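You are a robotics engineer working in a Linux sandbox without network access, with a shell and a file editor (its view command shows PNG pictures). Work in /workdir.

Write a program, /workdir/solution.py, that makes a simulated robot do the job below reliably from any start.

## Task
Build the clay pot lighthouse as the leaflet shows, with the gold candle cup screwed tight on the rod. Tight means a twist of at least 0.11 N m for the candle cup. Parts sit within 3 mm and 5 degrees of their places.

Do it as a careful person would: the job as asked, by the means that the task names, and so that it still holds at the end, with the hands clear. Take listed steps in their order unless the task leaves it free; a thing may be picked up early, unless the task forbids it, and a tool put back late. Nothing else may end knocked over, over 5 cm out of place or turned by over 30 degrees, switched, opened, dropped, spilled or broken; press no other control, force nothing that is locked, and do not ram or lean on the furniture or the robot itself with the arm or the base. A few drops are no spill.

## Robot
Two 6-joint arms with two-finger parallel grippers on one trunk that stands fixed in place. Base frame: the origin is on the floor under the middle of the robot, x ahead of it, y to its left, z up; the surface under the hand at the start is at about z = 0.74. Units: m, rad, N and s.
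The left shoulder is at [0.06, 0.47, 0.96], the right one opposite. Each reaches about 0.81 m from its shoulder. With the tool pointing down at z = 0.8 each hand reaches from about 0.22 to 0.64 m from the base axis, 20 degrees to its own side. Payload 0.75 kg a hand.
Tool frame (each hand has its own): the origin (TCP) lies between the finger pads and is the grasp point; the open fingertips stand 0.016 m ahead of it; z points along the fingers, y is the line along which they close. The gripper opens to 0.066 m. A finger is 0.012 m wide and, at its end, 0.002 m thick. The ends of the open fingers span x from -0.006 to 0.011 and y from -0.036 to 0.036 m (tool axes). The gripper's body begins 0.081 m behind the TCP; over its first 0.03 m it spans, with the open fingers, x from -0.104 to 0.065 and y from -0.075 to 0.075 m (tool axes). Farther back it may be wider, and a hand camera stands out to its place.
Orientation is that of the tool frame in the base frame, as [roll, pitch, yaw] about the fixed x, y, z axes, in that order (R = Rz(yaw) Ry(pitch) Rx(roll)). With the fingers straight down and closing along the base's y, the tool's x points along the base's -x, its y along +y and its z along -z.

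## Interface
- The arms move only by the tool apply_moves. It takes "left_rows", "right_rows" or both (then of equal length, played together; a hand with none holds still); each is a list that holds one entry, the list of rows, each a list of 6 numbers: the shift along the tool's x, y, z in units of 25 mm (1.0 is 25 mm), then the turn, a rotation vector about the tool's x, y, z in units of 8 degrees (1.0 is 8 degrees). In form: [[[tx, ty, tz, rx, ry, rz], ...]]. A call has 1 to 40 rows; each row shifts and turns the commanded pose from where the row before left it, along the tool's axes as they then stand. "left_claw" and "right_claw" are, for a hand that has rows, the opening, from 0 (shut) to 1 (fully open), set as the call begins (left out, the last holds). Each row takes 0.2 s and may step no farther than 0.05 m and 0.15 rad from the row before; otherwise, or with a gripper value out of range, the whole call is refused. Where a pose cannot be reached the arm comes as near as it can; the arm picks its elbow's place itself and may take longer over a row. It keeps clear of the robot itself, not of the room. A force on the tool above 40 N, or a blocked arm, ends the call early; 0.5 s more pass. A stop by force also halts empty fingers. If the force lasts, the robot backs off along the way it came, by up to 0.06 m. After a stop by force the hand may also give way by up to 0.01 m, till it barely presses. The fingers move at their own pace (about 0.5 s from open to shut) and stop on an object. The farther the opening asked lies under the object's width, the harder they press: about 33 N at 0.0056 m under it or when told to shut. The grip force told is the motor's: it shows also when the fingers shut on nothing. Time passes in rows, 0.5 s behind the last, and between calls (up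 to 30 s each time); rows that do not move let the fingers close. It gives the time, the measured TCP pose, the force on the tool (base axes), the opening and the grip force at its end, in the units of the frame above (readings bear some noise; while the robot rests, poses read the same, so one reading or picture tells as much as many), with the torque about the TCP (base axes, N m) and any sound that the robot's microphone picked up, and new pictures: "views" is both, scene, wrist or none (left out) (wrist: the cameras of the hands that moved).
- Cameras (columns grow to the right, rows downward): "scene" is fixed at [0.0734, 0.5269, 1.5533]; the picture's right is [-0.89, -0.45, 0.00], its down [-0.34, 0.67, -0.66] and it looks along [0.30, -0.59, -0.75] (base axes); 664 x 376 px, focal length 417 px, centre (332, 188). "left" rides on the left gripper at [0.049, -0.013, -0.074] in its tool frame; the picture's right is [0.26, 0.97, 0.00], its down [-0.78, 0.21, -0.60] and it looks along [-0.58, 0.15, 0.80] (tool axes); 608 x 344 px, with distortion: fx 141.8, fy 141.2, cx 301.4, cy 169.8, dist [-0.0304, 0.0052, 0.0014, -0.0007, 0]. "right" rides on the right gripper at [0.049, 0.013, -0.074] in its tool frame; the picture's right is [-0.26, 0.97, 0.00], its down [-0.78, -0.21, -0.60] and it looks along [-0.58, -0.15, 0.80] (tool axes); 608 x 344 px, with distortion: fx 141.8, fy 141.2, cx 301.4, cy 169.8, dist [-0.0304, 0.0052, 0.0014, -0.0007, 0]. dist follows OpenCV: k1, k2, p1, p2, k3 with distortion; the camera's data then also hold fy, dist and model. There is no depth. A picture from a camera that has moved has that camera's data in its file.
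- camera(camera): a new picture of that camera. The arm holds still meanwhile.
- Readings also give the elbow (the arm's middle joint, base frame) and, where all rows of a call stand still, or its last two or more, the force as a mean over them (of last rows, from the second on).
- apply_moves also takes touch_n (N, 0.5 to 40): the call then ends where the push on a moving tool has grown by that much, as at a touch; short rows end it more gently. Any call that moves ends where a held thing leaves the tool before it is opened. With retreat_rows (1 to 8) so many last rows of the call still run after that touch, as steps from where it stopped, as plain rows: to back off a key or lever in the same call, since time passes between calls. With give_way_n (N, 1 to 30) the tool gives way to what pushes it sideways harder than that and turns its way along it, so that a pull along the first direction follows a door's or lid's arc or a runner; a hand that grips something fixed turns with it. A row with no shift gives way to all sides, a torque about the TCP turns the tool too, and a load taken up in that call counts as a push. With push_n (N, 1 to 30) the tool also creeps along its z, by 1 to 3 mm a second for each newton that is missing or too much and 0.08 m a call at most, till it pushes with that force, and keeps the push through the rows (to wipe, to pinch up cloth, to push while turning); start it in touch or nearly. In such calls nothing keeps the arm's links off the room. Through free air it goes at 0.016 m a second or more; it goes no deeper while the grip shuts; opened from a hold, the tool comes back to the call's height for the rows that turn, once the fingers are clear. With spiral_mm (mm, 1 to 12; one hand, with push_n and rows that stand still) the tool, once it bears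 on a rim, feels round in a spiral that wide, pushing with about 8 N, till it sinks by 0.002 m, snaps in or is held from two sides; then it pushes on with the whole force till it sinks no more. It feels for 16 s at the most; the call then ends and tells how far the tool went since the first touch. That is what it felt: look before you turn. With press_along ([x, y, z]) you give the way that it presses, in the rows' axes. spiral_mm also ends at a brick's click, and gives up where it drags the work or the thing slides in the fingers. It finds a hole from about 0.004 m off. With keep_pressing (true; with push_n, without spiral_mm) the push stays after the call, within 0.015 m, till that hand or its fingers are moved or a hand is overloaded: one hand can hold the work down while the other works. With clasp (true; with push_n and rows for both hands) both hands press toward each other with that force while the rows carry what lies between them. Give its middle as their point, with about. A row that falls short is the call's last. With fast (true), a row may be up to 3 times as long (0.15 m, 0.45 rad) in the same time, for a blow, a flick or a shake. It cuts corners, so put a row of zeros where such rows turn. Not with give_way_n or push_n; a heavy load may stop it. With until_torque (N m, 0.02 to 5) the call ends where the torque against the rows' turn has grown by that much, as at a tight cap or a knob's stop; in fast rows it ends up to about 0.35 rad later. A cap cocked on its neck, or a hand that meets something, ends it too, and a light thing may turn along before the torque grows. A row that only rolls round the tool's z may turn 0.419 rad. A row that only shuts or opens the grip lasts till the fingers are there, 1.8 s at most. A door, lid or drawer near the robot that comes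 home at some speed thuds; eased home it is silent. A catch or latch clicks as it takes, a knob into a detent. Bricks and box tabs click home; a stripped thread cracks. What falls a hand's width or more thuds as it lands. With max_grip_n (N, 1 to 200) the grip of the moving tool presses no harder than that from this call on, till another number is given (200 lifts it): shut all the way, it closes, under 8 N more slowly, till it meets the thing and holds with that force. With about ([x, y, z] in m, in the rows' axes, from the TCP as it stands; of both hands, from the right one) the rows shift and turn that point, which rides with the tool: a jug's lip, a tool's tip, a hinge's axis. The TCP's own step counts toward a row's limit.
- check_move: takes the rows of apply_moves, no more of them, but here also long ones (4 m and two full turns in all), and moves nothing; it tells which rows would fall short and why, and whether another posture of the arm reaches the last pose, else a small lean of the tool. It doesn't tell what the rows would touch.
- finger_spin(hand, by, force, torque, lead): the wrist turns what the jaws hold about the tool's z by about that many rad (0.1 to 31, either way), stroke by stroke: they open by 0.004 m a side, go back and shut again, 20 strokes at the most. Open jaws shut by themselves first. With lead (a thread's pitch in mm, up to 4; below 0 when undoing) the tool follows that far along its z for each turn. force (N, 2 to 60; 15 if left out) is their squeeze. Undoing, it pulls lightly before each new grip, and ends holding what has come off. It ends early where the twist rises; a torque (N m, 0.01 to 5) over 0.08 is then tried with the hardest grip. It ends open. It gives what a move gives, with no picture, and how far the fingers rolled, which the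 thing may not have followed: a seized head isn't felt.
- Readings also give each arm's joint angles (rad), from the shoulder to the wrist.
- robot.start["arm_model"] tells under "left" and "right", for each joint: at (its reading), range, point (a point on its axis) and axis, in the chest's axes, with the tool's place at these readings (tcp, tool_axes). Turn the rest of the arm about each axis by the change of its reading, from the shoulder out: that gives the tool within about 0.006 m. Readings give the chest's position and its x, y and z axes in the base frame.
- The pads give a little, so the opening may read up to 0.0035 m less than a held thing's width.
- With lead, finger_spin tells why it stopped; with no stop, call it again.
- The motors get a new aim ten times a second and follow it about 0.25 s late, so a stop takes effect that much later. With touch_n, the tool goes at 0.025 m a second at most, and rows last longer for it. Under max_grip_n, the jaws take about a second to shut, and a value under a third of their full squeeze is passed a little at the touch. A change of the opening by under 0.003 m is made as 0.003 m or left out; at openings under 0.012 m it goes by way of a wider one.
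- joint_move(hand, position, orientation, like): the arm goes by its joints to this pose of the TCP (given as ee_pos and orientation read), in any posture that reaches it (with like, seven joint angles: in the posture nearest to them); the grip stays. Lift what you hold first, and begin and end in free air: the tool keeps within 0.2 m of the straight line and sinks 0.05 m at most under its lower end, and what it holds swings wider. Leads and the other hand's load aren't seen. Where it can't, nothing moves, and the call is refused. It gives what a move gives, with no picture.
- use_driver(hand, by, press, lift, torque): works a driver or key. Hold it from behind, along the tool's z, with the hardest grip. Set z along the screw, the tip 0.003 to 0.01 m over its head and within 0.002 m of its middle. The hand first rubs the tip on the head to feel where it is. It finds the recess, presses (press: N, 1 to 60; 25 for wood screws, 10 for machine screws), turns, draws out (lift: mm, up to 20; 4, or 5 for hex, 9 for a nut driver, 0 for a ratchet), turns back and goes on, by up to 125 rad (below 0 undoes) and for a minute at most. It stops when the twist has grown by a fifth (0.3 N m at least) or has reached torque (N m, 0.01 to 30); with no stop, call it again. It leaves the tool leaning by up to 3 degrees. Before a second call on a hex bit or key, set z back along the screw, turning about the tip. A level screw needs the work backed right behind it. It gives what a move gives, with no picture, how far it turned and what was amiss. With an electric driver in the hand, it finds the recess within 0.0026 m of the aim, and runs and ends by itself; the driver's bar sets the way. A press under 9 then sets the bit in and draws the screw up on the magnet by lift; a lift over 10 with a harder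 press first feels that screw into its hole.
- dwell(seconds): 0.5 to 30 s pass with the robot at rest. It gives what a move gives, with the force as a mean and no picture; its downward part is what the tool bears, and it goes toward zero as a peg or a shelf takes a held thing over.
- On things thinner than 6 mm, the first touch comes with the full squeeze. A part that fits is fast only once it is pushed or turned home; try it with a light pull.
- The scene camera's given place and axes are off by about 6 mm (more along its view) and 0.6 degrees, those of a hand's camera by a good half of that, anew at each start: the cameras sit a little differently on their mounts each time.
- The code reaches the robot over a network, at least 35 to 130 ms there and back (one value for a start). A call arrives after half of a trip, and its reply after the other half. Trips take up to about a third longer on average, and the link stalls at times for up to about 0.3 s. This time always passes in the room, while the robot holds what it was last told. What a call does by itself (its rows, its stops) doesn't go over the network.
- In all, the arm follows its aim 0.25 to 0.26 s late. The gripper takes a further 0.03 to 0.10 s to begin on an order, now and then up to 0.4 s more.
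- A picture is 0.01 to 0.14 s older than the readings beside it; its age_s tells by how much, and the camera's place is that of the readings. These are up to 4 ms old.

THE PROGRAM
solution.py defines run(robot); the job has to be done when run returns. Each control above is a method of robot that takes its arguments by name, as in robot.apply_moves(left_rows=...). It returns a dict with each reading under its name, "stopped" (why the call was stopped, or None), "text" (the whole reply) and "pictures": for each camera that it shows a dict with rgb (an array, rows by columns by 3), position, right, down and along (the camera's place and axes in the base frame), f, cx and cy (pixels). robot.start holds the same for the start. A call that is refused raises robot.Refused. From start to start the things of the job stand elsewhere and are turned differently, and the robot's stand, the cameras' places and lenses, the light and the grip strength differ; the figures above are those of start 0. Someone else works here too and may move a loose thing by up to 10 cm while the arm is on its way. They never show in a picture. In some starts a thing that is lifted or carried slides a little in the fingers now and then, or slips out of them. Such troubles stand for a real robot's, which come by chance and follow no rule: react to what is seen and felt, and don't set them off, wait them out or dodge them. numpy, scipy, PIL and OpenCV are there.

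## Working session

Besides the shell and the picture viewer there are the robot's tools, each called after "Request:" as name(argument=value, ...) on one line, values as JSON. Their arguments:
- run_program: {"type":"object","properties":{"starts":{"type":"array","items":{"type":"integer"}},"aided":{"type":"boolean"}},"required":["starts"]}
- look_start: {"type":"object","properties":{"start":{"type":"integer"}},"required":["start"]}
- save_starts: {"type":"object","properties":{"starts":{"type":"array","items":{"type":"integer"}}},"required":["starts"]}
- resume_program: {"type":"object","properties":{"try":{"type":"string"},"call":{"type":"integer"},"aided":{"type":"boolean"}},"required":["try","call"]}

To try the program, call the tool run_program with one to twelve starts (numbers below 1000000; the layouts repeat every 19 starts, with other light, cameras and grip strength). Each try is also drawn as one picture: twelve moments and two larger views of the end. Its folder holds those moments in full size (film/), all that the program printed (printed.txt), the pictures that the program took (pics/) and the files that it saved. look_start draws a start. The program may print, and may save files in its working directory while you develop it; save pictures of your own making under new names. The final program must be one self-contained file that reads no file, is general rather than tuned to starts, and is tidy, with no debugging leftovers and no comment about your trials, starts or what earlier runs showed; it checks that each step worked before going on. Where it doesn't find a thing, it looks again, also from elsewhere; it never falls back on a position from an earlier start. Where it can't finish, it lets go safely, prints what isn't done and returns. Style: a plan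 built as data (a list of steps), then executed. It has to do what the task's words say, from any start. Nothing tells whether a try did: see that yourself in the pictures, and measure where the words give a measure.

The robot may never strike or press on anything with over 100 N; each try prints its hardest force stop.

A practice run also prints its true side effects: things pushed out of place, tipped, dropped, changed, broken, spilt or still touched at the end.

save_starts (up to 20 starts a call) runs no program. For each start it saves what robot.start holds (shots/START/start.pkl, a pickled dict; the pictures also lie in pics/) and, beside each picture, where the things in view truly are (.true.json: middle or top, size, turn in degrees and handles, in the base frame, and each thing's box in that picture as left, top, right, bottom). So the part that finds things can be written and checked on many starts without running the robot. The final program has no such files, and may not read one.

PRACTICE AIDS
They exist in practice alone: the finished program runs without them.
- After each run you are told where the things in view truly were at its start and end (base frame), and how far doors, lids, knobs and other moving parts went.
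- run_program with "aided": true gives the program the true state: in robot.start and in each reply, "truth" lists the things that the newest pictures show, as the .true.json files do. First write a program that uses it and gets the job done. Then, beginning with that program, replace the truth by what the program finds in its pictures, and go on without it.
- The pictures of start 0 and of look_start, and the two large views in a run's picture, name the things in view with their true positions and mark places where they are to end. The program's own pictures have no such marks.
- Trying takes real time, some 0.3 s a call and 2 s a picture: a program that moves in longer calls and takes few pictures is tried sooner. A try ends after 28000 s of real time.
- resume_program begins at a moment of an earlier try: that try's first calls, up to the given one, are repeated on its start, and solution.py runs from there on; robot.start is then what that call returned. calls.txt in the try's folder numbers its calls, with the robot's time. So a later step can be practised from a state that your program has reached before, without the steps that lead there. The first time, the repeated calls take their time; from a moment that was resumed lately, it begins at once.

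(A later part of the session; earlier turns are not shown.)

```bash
class Thing:
    name: str
    slot: slice
    pose: Pose = None
    holder: Arm = None
    built: bool = False
    missed: int = 0

    @property
    def shape(self):
        return SHAPES[self.name]

    def where(self):
        return self.holder.true_pose() @ self.pose if self.holder else self.pose

    def middle(self):
        return self.where()([0, 0, self.shape.height / 2])


class World:
    """A Kalman filter over the flaws of both arms and the poses of all parts.
    A held part's pose is kept in the frame of the hand that holds it."""

    def __init__(self, arms):
        self.arms = arms
        n = len(FLAW_SIGMA)
        self.slots = {arm.name: slice(i * n, (i + 1) * n) for i, arm in enumerate(arms)}
        self.things = {name: Thing(name, slice(2 * n + 6 * i, 2 * n + 6 * i + 6)) for i, name in enumerate(SHAPES)}
        self.size = 2 * n + 6 * len(SHAPES) + 6
        self.eye = slice(self.size - 6, self.size)
        self.cov = np.diag(np.r_[FLAW_SIGMA, FLAW_SIGMA, np.ones(self.size - 2 * n)] ** 2)
        for arm in arms:
            rows = np.zeros((3, self.size))
            typical = Pose(arm.shoulder + [0.33, 0.3 * arm.sign, -0.12], tool_axes(0, 0))
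            rows[:, self.slots[arm.name]] = arm.flaw_jacobian(arm.inverse(typical))[:3]
            self.update(rows, np.eye(3) / (7 * MM) ** 2, np.zeros(3))

    def known(self):
        return [thing for thing in self.things.values() if thing.pose is not None]

    def reset(self, slot, cov):
        self.cov[slot, :] = self.cov[:, slot] = 0
        self.cov[slot, slot] = cov

    def put(self, thing, pose, cov, holder=None):
        thing.pose = holder.true_pose().inverse() @ pose if holder else pose
        thing.holder, thing.missed = holder, 0
        self.reset(thing.slot, cov)

    def loosen(self, things, shift, turn=0.0):
        """Allows for the things having moved together, turning about the first."""
        rows = np.zeros((self.size, 6))
        for thing in things:
            rows[thing.slot] = carry_over(thing.pose.p - things[0].pose.p)
        self.cov += rows @ spread(shift, turn) @ rows.T

    def update(self, rows, info, pull, view=None):
        cross = self.cov @ rows.T
        blend = np.linalg.inv(np.eye(len(info)) + info @ rows @ cross)
        x = cross @ blend @ pull
        self.cov -= cross @ blend @ info @ cross.T
        self.cov = (self.cov + self.cov.T) / 2
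        before = view.arm.true_pose() @ view.arm.mount if view and view.arm else None
        for arm in self.arms:
            arm.flaws = arm.flaws + x[self.slots[arm.name]]
        for thing in self.known():
            thing.pose = thing.pose.nudged(x[thing.slot])
        if view:
            view.pose = view.pose.nudged(x[self.eye])
            if before:
                view.pose = view.pose.nudged(before.to(view.arm.true_pose() @ view.arm.mount))

    def rest(self, thing, height, sigma=0.3 * MM):
        """Tells the filter that a thing stands level at that height."""
        rows = np.zeros((3, self.size))
        rows[:, thing.slot] = np.eye(6)[2:5]
        info = np.diag([sigma ** -2, (0.1 * DEG) ** -2, (0.1 * DEG) ** -2])
        error = np.r_[height - thing.pose.p[2], rotvec(swing(thing.pose.axis, UP))[:2]]
        self.update(rows, info, info @ error)

    def open_view(self, picture, arm=None):
        view = View(picture, arm.true_pose() @ arm.mount if arm else None)
        view.arm = arm
        view.flaw_rows = {a.name: a.flaw_jacobian() for a in self.arms}
        self.reset(self.eye, np.diag(VIEW_SIGMA ** 2) if arm else spread(6 * MM, 0.6 * DEG))
        for hand in self.arms:
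            tool = hand.true_pose()
            for hull in hand.finger_hulls():
                view.cover(tool(hull), 2 if hand is arm else 3)
        return view

    def relative_rows(self, view, thing):
        """How the state moves a thing against the view's camera."""
        rows = np.zeros((6, self.size))
        at = thing.where().p
        rows[:, thing.slot] = np.kron(np.eye(2), thing.holder.true_pose().R) if thing.holder else np.eye(6)
        if thing.holder is view.arm and view.arm:
            return rows
        rows[:, self.eye] = -carry_over(at - view.pose.p)
        for arm, sign in ((thing.holder, 1), (view.arm, -1)):
            if arm:
                rows[:, self.slots[arm.name]] = sign * carry_over(at - arm.true_pose().p) @ view.flaw_rows[arm.name]
        return rows

    def seen_pose(self, view, thing):
        if thing.holder is view.arm and view.arm:
            return view.pose @ view.arm.mount.inverse() @ thing.pose
        return thing.where()

    def blockers(self, view, thing):
        way = unit(thing.middle() - view.pose.p)
        near = []
        for other in self.known():
            if other is not thing and other.name != "tube":
                room = sum(np.hypot(t.shape.radius, t.shape.height / 2) for t in (thing, other))
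                if length(np.cross(other.middle() - view.pose.p, way)) < room:
                    near.append((other.shape, self.seen_pose(view, other)))
        return near

    def sight(self, view, thing):
        """Looks for a thing where it is expected. Gives the sighting, if enough of it shows."""
        pose = self.seen_pose(view, thing)
        if angle(thing.middle() - view.pose.p, view.pose.axis) > 68 * DEG:
            return None
        rows = self.relative_rows(view, thing)
        cov = rows @ self.cov @ rows.T + spread(0.4 * MM, 0.3 * DEG)
        blockers = self.blockers(view, thing)
        start = best_shift(view, thing.shape, pose, cov, blockers)
        return fit_outline(view, thing.shape, start, pose, 2 * cov, blockers)

    def accept(self, view, thing, sighting):
        """Takes a sighting into the filter, unless it is poor or at odds with the rest."""
        if sighting is None or sighting.support < 0.55:
            return False
        rows = self.relative_rows(view, thing)
        expected = self.seen_pose(view, thing)
        found = Pose(sighting.pose.p, swing(expected.axis, sighting.pose.axis) @ expected.R)
        pull = sighting.pull + sighting.info @ expected.to(found)
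        cov = rows @ self.cov @ rows.T
        step = np.linalg.solve(np.linalg.inv(cov) + sighting.info, pull)
        sighting.surprise = float(step @ np.linalg.solve(cov, step))
        if sighting.surprise > 30:
            return False
        self.update(rows, sighting.info, pull, view)
        return True
E
cat > f_move.py <<'E'


# ---------------------------------------------------------------- moving

class Driver:
    """Sends the arms along paths, making up for the friction in their joints."""

    def __init__(self, robot):
        self.robot = robot
        self.arms = [Arm(name, robot.start) for name in ("left", "right")]
        self.sounds = []

    def take(self, reply):
        for arm in self.arms:
            arm.take(reply)
        return reply

    def play(self, arm, commands, claw=None, **options):
        """Plays joint commands as rows. Tells whether the call ran to its end."""
        poses = [arm.forward(q) for q in commands]
        if claw is not None:
            options[arm.name + "_claw"] = float(np.clip(claw / FULL_OPENING, 0, 1))
        rows, at = [], arm.aim
        for pose in poses:
            step = at.inverse() @ pose
            n = int(max(length(step.p) / 0.048, length(rotvec(step.R)) / 0.145)) + 1
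            for k in range(n):
                nxt = at.nudged(at.to(pose) / (n - k))
                step = at.inverse() @ nxt
                rows.append(([float(v) for v in (*(step.p / 0.025), *(rotvec(step.R) / (8 * DEG)))], nxt))
                at = nxt
        for first in range(0, len(rows), 40):
            part = rows[first:first + 40]
            reply = self.take(self.robot.apply_moves(**{arm.name + "_rows": [[row for row, _ in part]]}, **options))
            arm.aim = part[-1][1]
            if reply["stopped"] or any("out of reach" in key for key in reply):
                arm.aim = read_pose(reply, arm.name)
                print("stopped:", reply["stopped"] or [v for k, v in reply.items() if "out of reach" in k])
                return False
        return True

    def follow(self, arm, path, learn=True, **options):
        """Leads the joints through a list of readings, each command ahead by the joint's lag."""
        commands, before = [], arm.q
        lead = arm.inverse(arm.aim) - arm.q
        way = np.zeros(6)
        for i, q in enumerate(path):
            move = q - before
            going = abs(move) > 0.4e-3
            way = np.where(going, np.sign(move), way)
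            fresh = np.where(going, np.where(move > 0, arm.lag[1], arm.lag[-1]), lead)
            if i == 0 and len(path) > 1:
                commands.append(before + fresh)
            before, lead = np.where(going, q, before), fresh
            commands.append(q + lead)
        done = self.play(arm, commands, **options)
        if done and learn:
            for sign in (1, -1):
                lag = np.clip(commands[-1] - arm.q, -0.045, 0.045)
                arm.lag[sign] = np.where(way == sign, 0.4 * arm.lag[sign] + 0.6 * lag, arm.lag[sign])
        return done

    def line(self, arm, goal, step):
        """Readings along the straight way to a pose."""
        start = arm.true_pose()
        twist = start.to(goal)
        n = int(max(length(twist[:3]) / step, length(twist[3:]) / (5 * step))) + 1
        path = [arm.solve(start.nudged(twist * (k + 1) / n)) for k in range(n)]
        if any(q is None for q in path):
            raise Halt("a pose is out of reach")
        return path

    def settle(self, arm, goal, tolerance=0.5 * MM, tries=6):
        """Corrects until the fingertips are at the goal."""
        target = arm.solve(goal)
        for _ in range(tries):
            error = arm.true_pose().to(goal)
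            if target is None or length(error[:3] * [1, 1, 0.5]) < tolerance and length(error[3:]) < 0.8 * DEG:
                break
            self.follow(arm, [np.where(abs(target - arm.q) > [0.4e-3, 0.5e-3, 0.6e-3, 2e-3, 1.2e-3, 4e-3], target, arm.q)])

    def glide(self, arm, goal, step=0.02, tolerance=None, **options):
        done = self.follow(arm, self.line(arm, goal, step), **options)
        if done and tolerance:
            self.settle(arm, goal, tolerance)
        return done

    def sweep(self, arm, target, speed=0.1, **options):
        """Goes to other readings on the straight way in joint space."""
        n = int(np.max(abs(target - arm.q) * [1.5, 1.5, 1.2, 1, 1, 0.8]) / speed) + 1
        return self.follow(arm, [arm.q + (target - arm.q) * (k + 1) / n for k in range(n)], **options)

    def claw(self, arm, width, **options):
        self.play(arm, [arm.inverse(arm.aim)] * 3, claw=width, **options)

    def pictures(self, arms):
        """New pictures of these hands' cameras, taken at rest."""
        still = {arm.name + "_rows": [[[0.0] * 6]] for arm in arms}
        return self.take(self.robot.apply_moves(views="wrist", **still))["pictures"]
E
cat > ../dev/x_common.py <<'E'


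# ======== development helpers
import pickle, time
np.set_printoptions(precision=3,suppress=True,linewidth=220)
SHORT={'lighthouse base':'base','large red pot':'red','medium white pot':'white','small blue pot':'blue','gallery saucer':'saucer','battery candle':'candle','lantern tube':'tube','lighthouse roof':'roof','candle cup':'cup','lighthouse project board':'board','lighthouse leaflet':'leaf'}
class Spy:
    def __init__(s,robot):
        s.r=robot;s.start=robot.start;s.Refused=robot.Refused;s.log=[('start',{},robot.start)];s.T={};s.note(robot.start)
    def note(s,r):
        for t in r.get('truth',[]) or []:
            if t['name'] in SHORT: s.T[SHORT[t['name']]]=t
    def __getattr__(s,k):
        def f(**kw):
            r=getattr(s.r,k)(**kw);s.log.append((k,kw,dict(r)));s.note(r)
            x={a:b for a,b in r.items() if not any(w in a for w in('_ee_pos','orientation','contact_force','moment','width','grasp_force','joint','elbow','chest','truth','pictures','text','clock','mean force','taken')) and b}
            if x: print('   #',len(s.log)-1,k,x)
            return r
        return f
    def save(s): pickle.dump(s.log,open('log.pkl','wb'))
def overlay(world,view,k=3,names=None):
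    im=cv2.resize(view.raw[:,:,::-1].astype('u1'),None,fx=k,fy=k,interpolation=cv2.INTER_CUBIC)
    cs,_=cv2.findContours(cv2.resize(view.mask,None,fx=k,fy=k,interpolation=cv2.INTER_NEAREST),cv2.RETR_LIST,cv2.CHAIN_APPROX_SIMPLE);cv2.drawContours(im,cs,-1,(255,255,0),1)
    for t in world.known():
        if names and t.name not in names: continue
        if angle(t.middle()-view.pose.p,view.pose.axis)>75*DEG: continue
        P,T,S=visible_outline(view,t.shape,world.seen_pose(view,t),world.blockers(view,t))
        for p,s in zip((view.project(P)+.5)*k-.5,S): cv2.circle(im,(int(round(p[0])),int(round(p[1]))),1 if k>2 else 0,(255,0,255) if s else (0,255,0),-1)
    return im
E
cat > ../dev/replay0.py <<'E'
import glob
for f in sorted(glob.glob('/workdir/src/*.py'))+['/workdir/dev/x_common.py']: exec(open(f).read())
L=pickle.load(open('/workdir/runs/005_start2/log.pkl','rb'))
s=L[0][1];arms=[Arm(n,s) for n in('left','right')];W=World(arms)
for a in arms:
    m=a.mount;calibrate_mount(a,[s['pictures'][a.name]]);print(m.to(a.mount)*1e3)
T={}
for tag,r,c in L:
    for t in r.get('truth',[]):
        if t['name'] in SHORT: T[SHORT[t['name']]]=t
for n,t in W.things.items():
    W.put(t,upright([*T[n]['centre'][:2],T[n]['foot_top_z'][0]]),spread(3*MM,2*DEG))
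W.rest(W.things['base'],BOARD_TOP)
t0=time.time();ims=[]
for i,(tag,r,c) in enumerate(L[:86]):
    for a in arms: a.take(r)
    for a in arms:
        if a.name in r.get('pictures',{}):
            v=W.open_view(r['pictures'][a.name],a);o=f'{i} {a.name[0]}'
            for t in sorted(W.known(),key=lambda t:angle(t.middle()-v.pose.p,v.pose.axis)):
                g=W.sight(v,t)
                if g:
                    ok=W.accept(v,t,g);o+=f" {t.name[:3]}{'+' if ok else '-'}{g.support:.2f}/{getattr(g,'surprise',0):.0f}"
            if i<12 or i%5==0: print(o)
            if i in(5,61): ims.append(overlay(W,v))
print(time.time()-t0)
for n,t in W.things.items(): print(n,(t.pose.p-[*T[n]['centre'][:2],T[n]['foot_top_z'][0]])*1e3,t.pose.axis)
for a in arms: print(a.flaws*1e3)
cv2.imwrite('/workdir/tmp/o.png',np.vstack([i[:700] for i in ims]))
E
cd ..; python3 dev/replay0.py
```

```text
[ 2.489  2.633 -0.885 -2.258  0.901  1.263]
[ 6.899  3.216 -5.739 -3.087  2.279  2.883]
0 l red+1.00/2 cup+1.00/1 tub+0.98/0 bas+0.97/3 blu+0.91/1 sau+0.98/1 whi+0.92/2 can+0.86/1 roo+0.89/14
0 r sau+1.00/1 whi+1.00/4 roo+1.00/6 bas+0.84/6 blu+0.95/10 tub+1.00/11 red+1.00/5 cup+0.94/1
1 l cup+0.80/0 tub+1.00/4 bas+0.90/7
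2 r can+0.92/1 roo+1.00/1 sau+1.00/3 whi+0.80/10 bas+0.85/6 blu+0.98/3 red+1.00/0 tub+1.00/4
3 l red+0.99/3 sau+0.91/1 tub+0.93/6 bas+0.88/6 cup+1.00/4 whi+0.95/7 blu+0.96/3
4 l red+0.96/2 cup+0.87/3 tub+0.89/3 bas+0.84/3
5 l red+0.94/1 tub+0.93/1
6 l red+0.95/2 cup+0.96/8
7 l red+0.95/6 sau+1.00/6 can+0.85/1 roo+0.74/27 bas+0.92/22 whi+0.58/9 cup+0.95/6
8 l red+0.96/1 tub+1.00/12 bas+0.80/4
9 l red+0.95/2 cup+1.00/10
10 l red+0.96/2 tub+0.94/2
11 l red+0.93/3 bas+0.83/10 tub+0.94/6
15 l cup+0.96/5 red+0.98/2
20 l cup+0.93/3 red+1.00/1 tub+0.98/6 sau+0.96/0 can+0.61/3 bas+0.79/6 roo+0.80/1
25 l red+0.99/1 tub+0.97/7 cup+1.00/0 bas+0.78/4
35 r bas+0.92/12 sau+1.00/1 whi+0.75/3 roo+0.96/2 blu+0.88/6 tub+0.94/17 red+1.00/7 cup+1.00/4
45 r blu+0.96/1 sau+1.00/1 bas+0.90/12 whi+0.88/1
50 r bas+0.79/13 sau+1.00/13 whi+0.92/1 blu+1.00/17 can+0.83/1 roo+0.95/29
55 r whi+0.96/7 sau+1.00/2 bas+0.81/21 blu+1.00/1 can+0.80/2 roo-0.82/43
60 r sau+0.63/1 can+0.79/11 bas+0.81/7 whi-0.79/46 roo-0.68/190
65 r sau+0.87/8 red+0.92/4 bas+0.74/1 whi-0.58/34
70 r can+0.74/1 roo+0.97/9 whi+0.96/4
75 r can+0.90/1 roo+0.92/25 sau+0.97/10
80 r can+0.76/0 roo-0.50/0
4.17507266998291
base [-0.467 -0.504 -0.126] [-0.001  0.001  1.   ]
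red [0.647 0.333 2.162] [-0.008 -0.009  1.   ]
white [-0.147  0.397  1.593] [-0.001  0.006  1.   ]
blue [0.319 0.626 1.777] [-0.    -0.007  1.   ]
saucer [-0.182  0.187  0.784] [ 0.002 -0.004  1.   ]
cup [0.721 1.777 1.344] [-0.006 -0.014  1.   ]
candle [ 1.022 -0.474  0.607] [-0.028  0.014  1.   ]
tube [-0.061  0.483  2.007] [-0.002 -0.003  1.   ]
roof [ 0.995 -1.499 -1.895] [-0.048  0.105  0.993]
[ 21.577 -21.349   4.596 -68.694  -0.102  19.275  -0.564  -3.767   1.52   13.494  11.738  -0.25   -0.045  -0.094  -0.418   2.554   5.173  -5.844   0.765]
[  5.235  -1.232   5.144 -16.413 -24.137 -15.725  -4.776   0.932   2.07   -4.089  -0.487   0.015   0.185   0.006   2.866  -2.025   0.221  -6.809   2.982]
```

View /workdir/tmp/o.png

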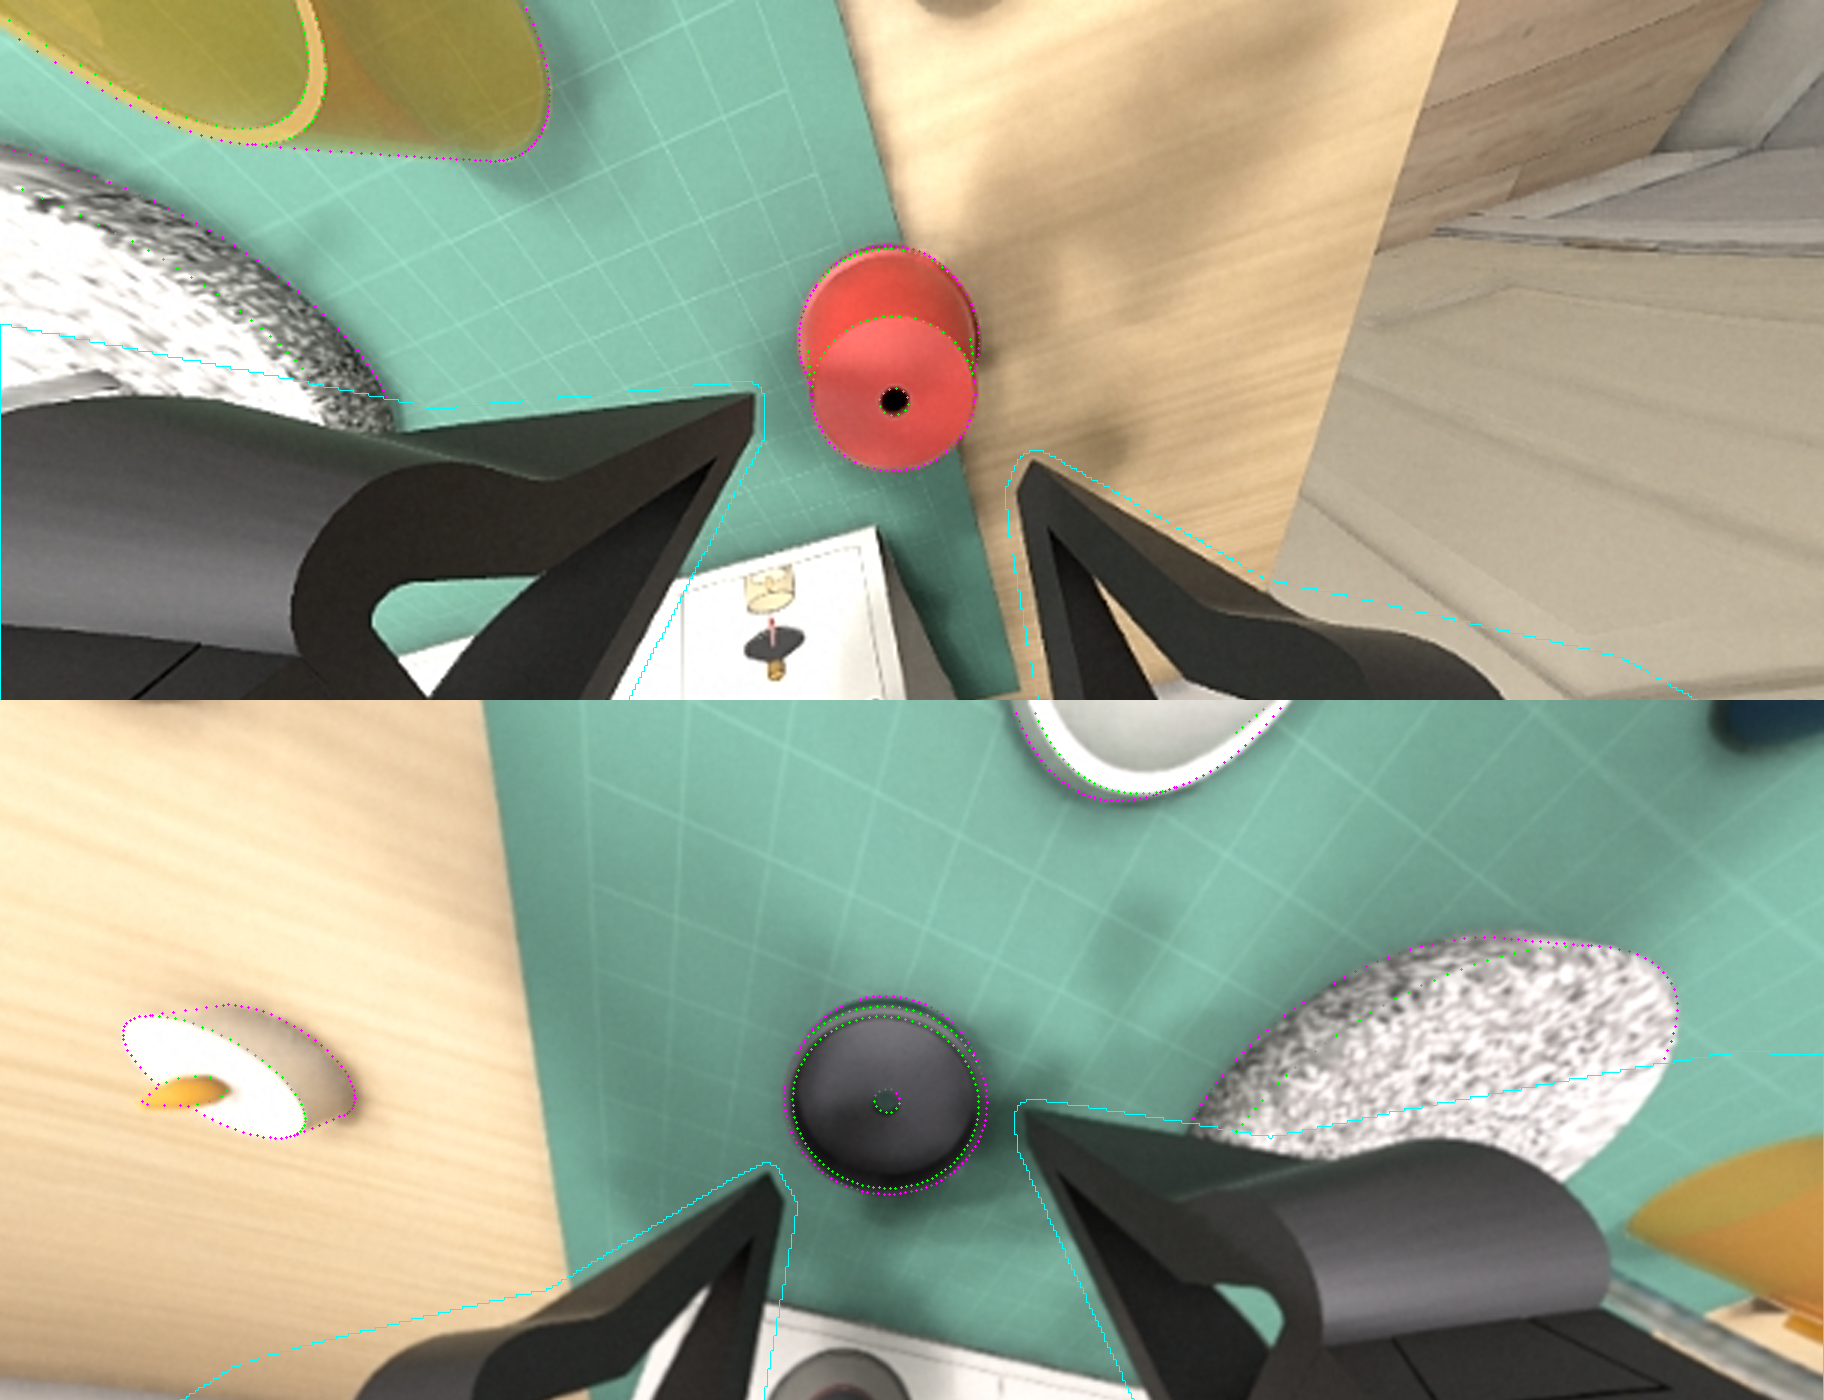

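```bash
cd /workdir; ls -la . src dev runs; wc -l src/*.py; cat src/a_geom.py src/b_parts.py
```

```text
.:
total 48
drwxr-xr-x  9 agent agent 4096 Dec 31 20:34 .
drwxr-xr-x 22 root  root  4096 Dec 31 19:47 ..
drwxr-xr-x  2 agent agent 4096 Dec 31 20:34 dev
-rw-r--r--  1 agent agent  745 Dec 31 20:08 montage.py
drwxr-xr-x  2 agent agent 4096 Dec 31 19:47 pics
drwxr-xr-x  6 agent agent 4096 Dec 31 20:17 runs
drwxr-xr-x 40 agent agent 4096 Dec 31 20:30 shots
-rw-r--r--  1 agent agent 5990 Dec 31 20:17 solution.py
drwxr-xr-x  2 agent agent 4096 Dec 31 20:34 src
drwxr-xr-x  3 agent agent 4096 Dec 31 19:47 start0
drwxr-xr-x  2 agent agent 4096 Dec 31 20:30 tmp

dev:
total 76
drwxr-xr-x 2 agent agent 4096 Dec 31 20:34 .
drwxr-xr-x 9 agent agent 4096 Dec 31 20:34 ..
-rw-r--r-- 1 agent agent 3293 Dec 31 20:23 cal0.py
-rw-r--r-- 1 agent agent 4547 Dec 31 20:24 cal1.py
-rw-r--r-- 1 agent agent  980 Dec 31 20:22 crops.py
-rw-r--r-- 1 agent agent  858 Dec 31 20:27 fing0.py
-rw-r--r-- 1 agent agent 3916 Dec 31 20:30 fing1.py
-rw-r--r-- 1 agent agent 2203 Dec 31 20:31 kin1.py
-rw-r--r-- 1 agent agent  640 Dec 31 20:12 kinfit.py
-rw-r--r-- 1 agent agent 1206 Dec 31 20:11 leaf.py
-rw-r--r-- 1 agent agent 2021 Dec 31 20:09 lib0.py
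-rw-r--r-- 1 agent agent 4408 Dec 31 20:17 lib1.py
-rw-r--r-- 1 agent agent  636 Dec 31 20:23 prof0.py
-rw-r--r-- 1 agent agent 1408 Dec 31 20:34 replay0.py
-rw-r--r-- 1 agent agent 4785 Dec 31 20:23 vis0.py
-rw-r--r-- 1 agent agent 1895 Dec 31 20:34 x_common.py

runs:
total 24
drwxr-xr-x 6 agent agent 4096 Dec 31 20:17 .
drwxr-xr-x 9 agent agent 4096 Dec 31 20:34 ..
drwxr-xr-x 3 agent agent 4096 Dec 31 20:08 002_start1
drwxr-xr-x 4 agent agent 4096 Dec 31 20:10 003_start0
drwxr-xr-x 4 agent agent 4096 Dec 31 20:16 004_start2
drwxr-xr-x 4 agent agent 4096 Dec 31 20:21 005_start2

src:
total 56
drwxr-xr-x 2 agent agent  4096 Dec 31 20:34 .
drwxr-xr-x 9 agent agent  4096 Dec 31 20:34 ..
-rw-r--r-- 1 agent agent  2619 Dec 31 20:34 a_geom.py
-rw-r--r-- 1 agent agent  4691 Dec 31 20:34 b_parts.py
-rw-r--r-- 1 agent agent  5065 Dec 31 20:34 c_arm.py
-rw-r--r-- 1 agent agent 11120 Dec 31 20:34 d_view.py
-rw-r--r-- 1 agent agent  6754 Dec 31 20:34 e_map.py
-rw-r--r-- 1 agent agent  4561 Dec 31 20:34 f_move.py
  105 src/a_geom.py
   91 src/b_parts.py
  103 src/c_arm.py
  217 src/d_view.py
  158 src/e_map.py
   99 src/f_move.py
  773 total
"""Builds the clay pot lighthouse with two arms and their hand cameras."""
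import itertools
from dataclasses import dataclass, field

import cv2
import numpy as np
from scipy.spatial.transform import Rotation

MM = 1e-3
DEG = np.pi / 180
UP = np.array([0.0, 0.0, 1.0])


# ---------------------------------------------------------------- geometry

def unit(v):
    return v / np.maximum(np.linalg.norm(v, axis=-1, keepdims=True), 1e-12)


def length(v):
    return float(np.linalg.norm(v))


def rot(w):
    return cv2.Rodrigues(np.asarray(w, float))[0]


def rotvec(R):
    return Rotation.from_matrix(R).as_rotvec()


def rot_y(a):
    c, s = np.cos(a), np.sin(a)
    return np.array([[c, 0, s], [0, 1, 0], [-s, 0, c]])


def rot_z(a):
    c, s = np.cos(a), np.sin(a)
    return np.array([[c, -s, 0], [s, c, 0], [0, 0, 1]])


def skew(v):
    return np.array([[0, -v[2], v[1]], [v[2], 0, -v[0]], [-v[1], v[0], 0]])


def angle(a, b):
    return float(np.arccos(np.clip(unit(a) @ unit(b), -1, 1)))


def swing(a, b):
    """The shortest rotation that turns direction a into direction b."""
    return rot(unit(np.cross(a, b)) * angle(a, b))


def across(axis):
    """Two unit vectors square to the axis and to each other."""
    u = unit(np.cross(axis, [0, 1.0, 0] if abs(axis[1]) < 0.9 else [1.0, 0, 0]))
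    return u, np.cross(axis, u)


def heading(azimuth):
    return np.array([np.cos(azimuth), np.sin(azimuth), 0.0])


def tool_axes(azimuth, lean):
    """Tool pointing down, leaning ahead along the azimuth, its camera trailing."""
    return rot_z(azimuth) @ rot_y(-lean) @ np.diag([-1.0, 1.0, -1.0])


@dataclass
class Pose:
    p: np.ndarray
    R: np.ndarray

    def __call__(self, points):
        return np.asarray(points) @ self.R.T + self.p

    def __matmul__(self, other):
        return Pose(self(other.p), self.R @ other.R)

    def inverse(self):
        return Pose(-self.R.T @ self.p, self.R.T)

    def shifted(self, d):
        return Pose(self.p + d, self.R)

    def nudged(self, twist):
        return Pose(self.p + twist[:3], rot(twist[3:6]) @ self.R)

    def to(self, other):
        """The twist that leads from this pose to the other."""
        return np.r_[other.p - self.p, rotvec(other.R @ self.R.T)]

    @property
    def axis(self):
        return self.R[:, 2]


def upright(p, axis=UP):
    return Pose(np.array(p, float), swing(UP, axis) if axis @ UP > -0.999 else rot_y(np.pi))


def carry_over(lever):
    """Turns a twist about one point into the same twist about a point that lever away."""
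    return np.block([[np.eye(3), -skew(lever)], [np.zeros((3, 3)), np.eye(3)]])


# ---------------------------------------------------------------- the parts

class Shape:
    """A solid of revolution, given by its profile (radius, height) in mm."""

    def __init__(self, profile, plain=()):
        self.profile = np.array(profile, float) * MM
        self.radius, self.height = self.profile.max(0)
        self.rings = [i for i, (r, _) in enumerate(profile)
                      if r > 0 and i not in plain and profile.index(profile[i]) == i]

    def hides(self, pose, points, eye, skin=0.4 * MM):
        """Which of the lines from the points to the eye run through the surface."""
        far = np.linalg.norm(eye - points, axis=1)[:, None]
        way, start = (eye - points) / far, points - pose.p
        z, dz = (start @ pose.axis)[:, None], (way @ pose.axis)[:, None]
        ss = (start * start).sum(1)[:, None] - z * z
        sw = (start * way).sum(1)[:, None] - z * dz
        ww = 1 - dz * dz
        (r0, z0), (r1, z1) = self.profile[:-1].T, self.profile[1:].T
        flat = abs(z1 - z0) < 1e-5
        t = (z0[flat] - z) / np.where(abs(dz) < 1e-9, 1e-9, dz)
        rr = ss + 2 * t * sw + t * t * ww
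        hit = ((t > skin) & (t < far) & ((rr - r0[flat] ** 2) * (rr - r1[flat] ** 2) < 0)).any(1)
        r0, z0, r1, z1 = r0[~flat], z0[~flat], r1[~flat], z1[~flat]
        slope = (r1 - r0) / (z1 - z0)
        r = r0 + slope * (z - z0)
        a, b, c = ww - (slope * dz) ** 2, sw - r * slope * dz, ss - r * r
        a = np.where(abs(a) < 1e-9, 1e-9, a)
        disc = b * b - a * c
        for sign in (-1, 1):
            t = (sign * np.sqrt(np.maximum(disc, 0)) - b) / a
            h = z + t * dz
            hit |= ((disc > 1e-9 * abs(a)) & (t > skin) & (t < far) & ((h - z0) * (h - z1) < 0)).any(1)
        return hit

    def outline(self, pose, eye, step):
        """Points and tangents of the rings and side lines that show from the eye,
        and for each the side on which it borders the background (0: on neither)."""
        axis, e = pose.axis, eye - pose.p
        ez = e @ axis
        off = max(length(e - ez * axis), 1e-6)
        u = unit(e - ez * axis) if off > 1e-5 else across(axis)[0]
        v = np.cross(axis, u)
        points, tangents = [], []
        for r, z in self.profile[self.rings]:
            n = int(np.clip(2 * np.pi * r / step, 8, 140))
            a = (np.arange(n)[:, None] + 0.5) * 2 * np.pi / n
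            points.append(pose.p + z * axis + r * (np.cos(a) * u + np.sin(a) * v))
            tangents.append(np.cos(a) * v - np.sin(a) * u)
        for (r0, z0), (r1, z1) in zip(self.profile[:-1], self.profile[1:]):
            if z1 - z0 < 1.5 * MM:
                continue
            slope = (r1 - r0) / (z1 - z0)
            c = (r0 + slope * (ez - z0)) / off
            if abs(c) < 0.98:
                n = int(np.clip((z1 - z0) * off / length(e) / step, 1, 50))
                t = (np.arange(n)[:, None] + 0.5) / n
                for sign in (1, -1):
                    out = c * u + sign * np.sqrt(1 - c * c) * v
                    points.append(pose.p + (z0 + t * (z1 - z0)) * axis + (r0 + t * (r1 - r0)) * out)
                    tangents.append(np.tile(unit(axis + slope * out), (n, 1)))
        points, tangents = np.vstack(points), np.vstack(tangents)
        shown = ~self.hides(pose, points, eye)
        points, tangents = points[shown], tangents[shown]
        ray = unit(points - eye)
        side = unit(np.cross(ray, tangents)) * 0.2 * step
        behind = points + 0.2 * ray
        covered = self.hides(pose, np.vstack([behind + side, behind - side]), eye).reshape(2, -1)
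        return points, tangents, covered[1].astype(int) - covered[0].astype(int)


def pot(height, rim, collar, shoulder, top):
    return Shape([(0, 0), (rim, 0), (rim, collar), (shoulder, collar), (top, height), (4, height),
                  (4, height - 3), (0, height - 3)], plain=(3, 6))


SHAPES = {
    "base": Shape([(0, 0), (58, 0), (58, 19), (3, 19), (3, 161.3), (0, 161.3)], plain=(3,)),
    "red": pot(56, 32.5, 10, 29.5, 22.5),
    "white": pot(48, 29, 10, 26, 19.2),
    "blue": pot(40, 25.5, 10, 22.3, 16),
    "saucer": Shape([(4, 0), (30, 0), (30, 12), (27.5, 12), (27.5, 3), (4, 3), (4, 0)], plain=(0, 4)),
    "cup": Shape([(0, 0), (8, 0), (8, 13), (21.5, 13), (21.5, 23), (19.5, 23), (19.5, 16), (0, 16)], plain=(2, 6)),
    "candle": Shape([(0, 0), (19, 0), (19, 16), (1.5, 16), (3.8, 21), (3.3, 26), (0, 33)], plain=(3, 4, 5)),
    "tube": Shape([(23.3, 0), (25.4, 0), (25.4, 61), (23.3, 61), (23.3, 0)], plain=(0,)),
    "roof": Shape([(0, 0), (22, 0), (22, 8), (30, 8), (30, 9.3), (5, 27.7), (8.3, 27.8), (8.3, 37.8), (4, 42), (0, 42)],
                  plain=(2, 5, 8)),
}
```

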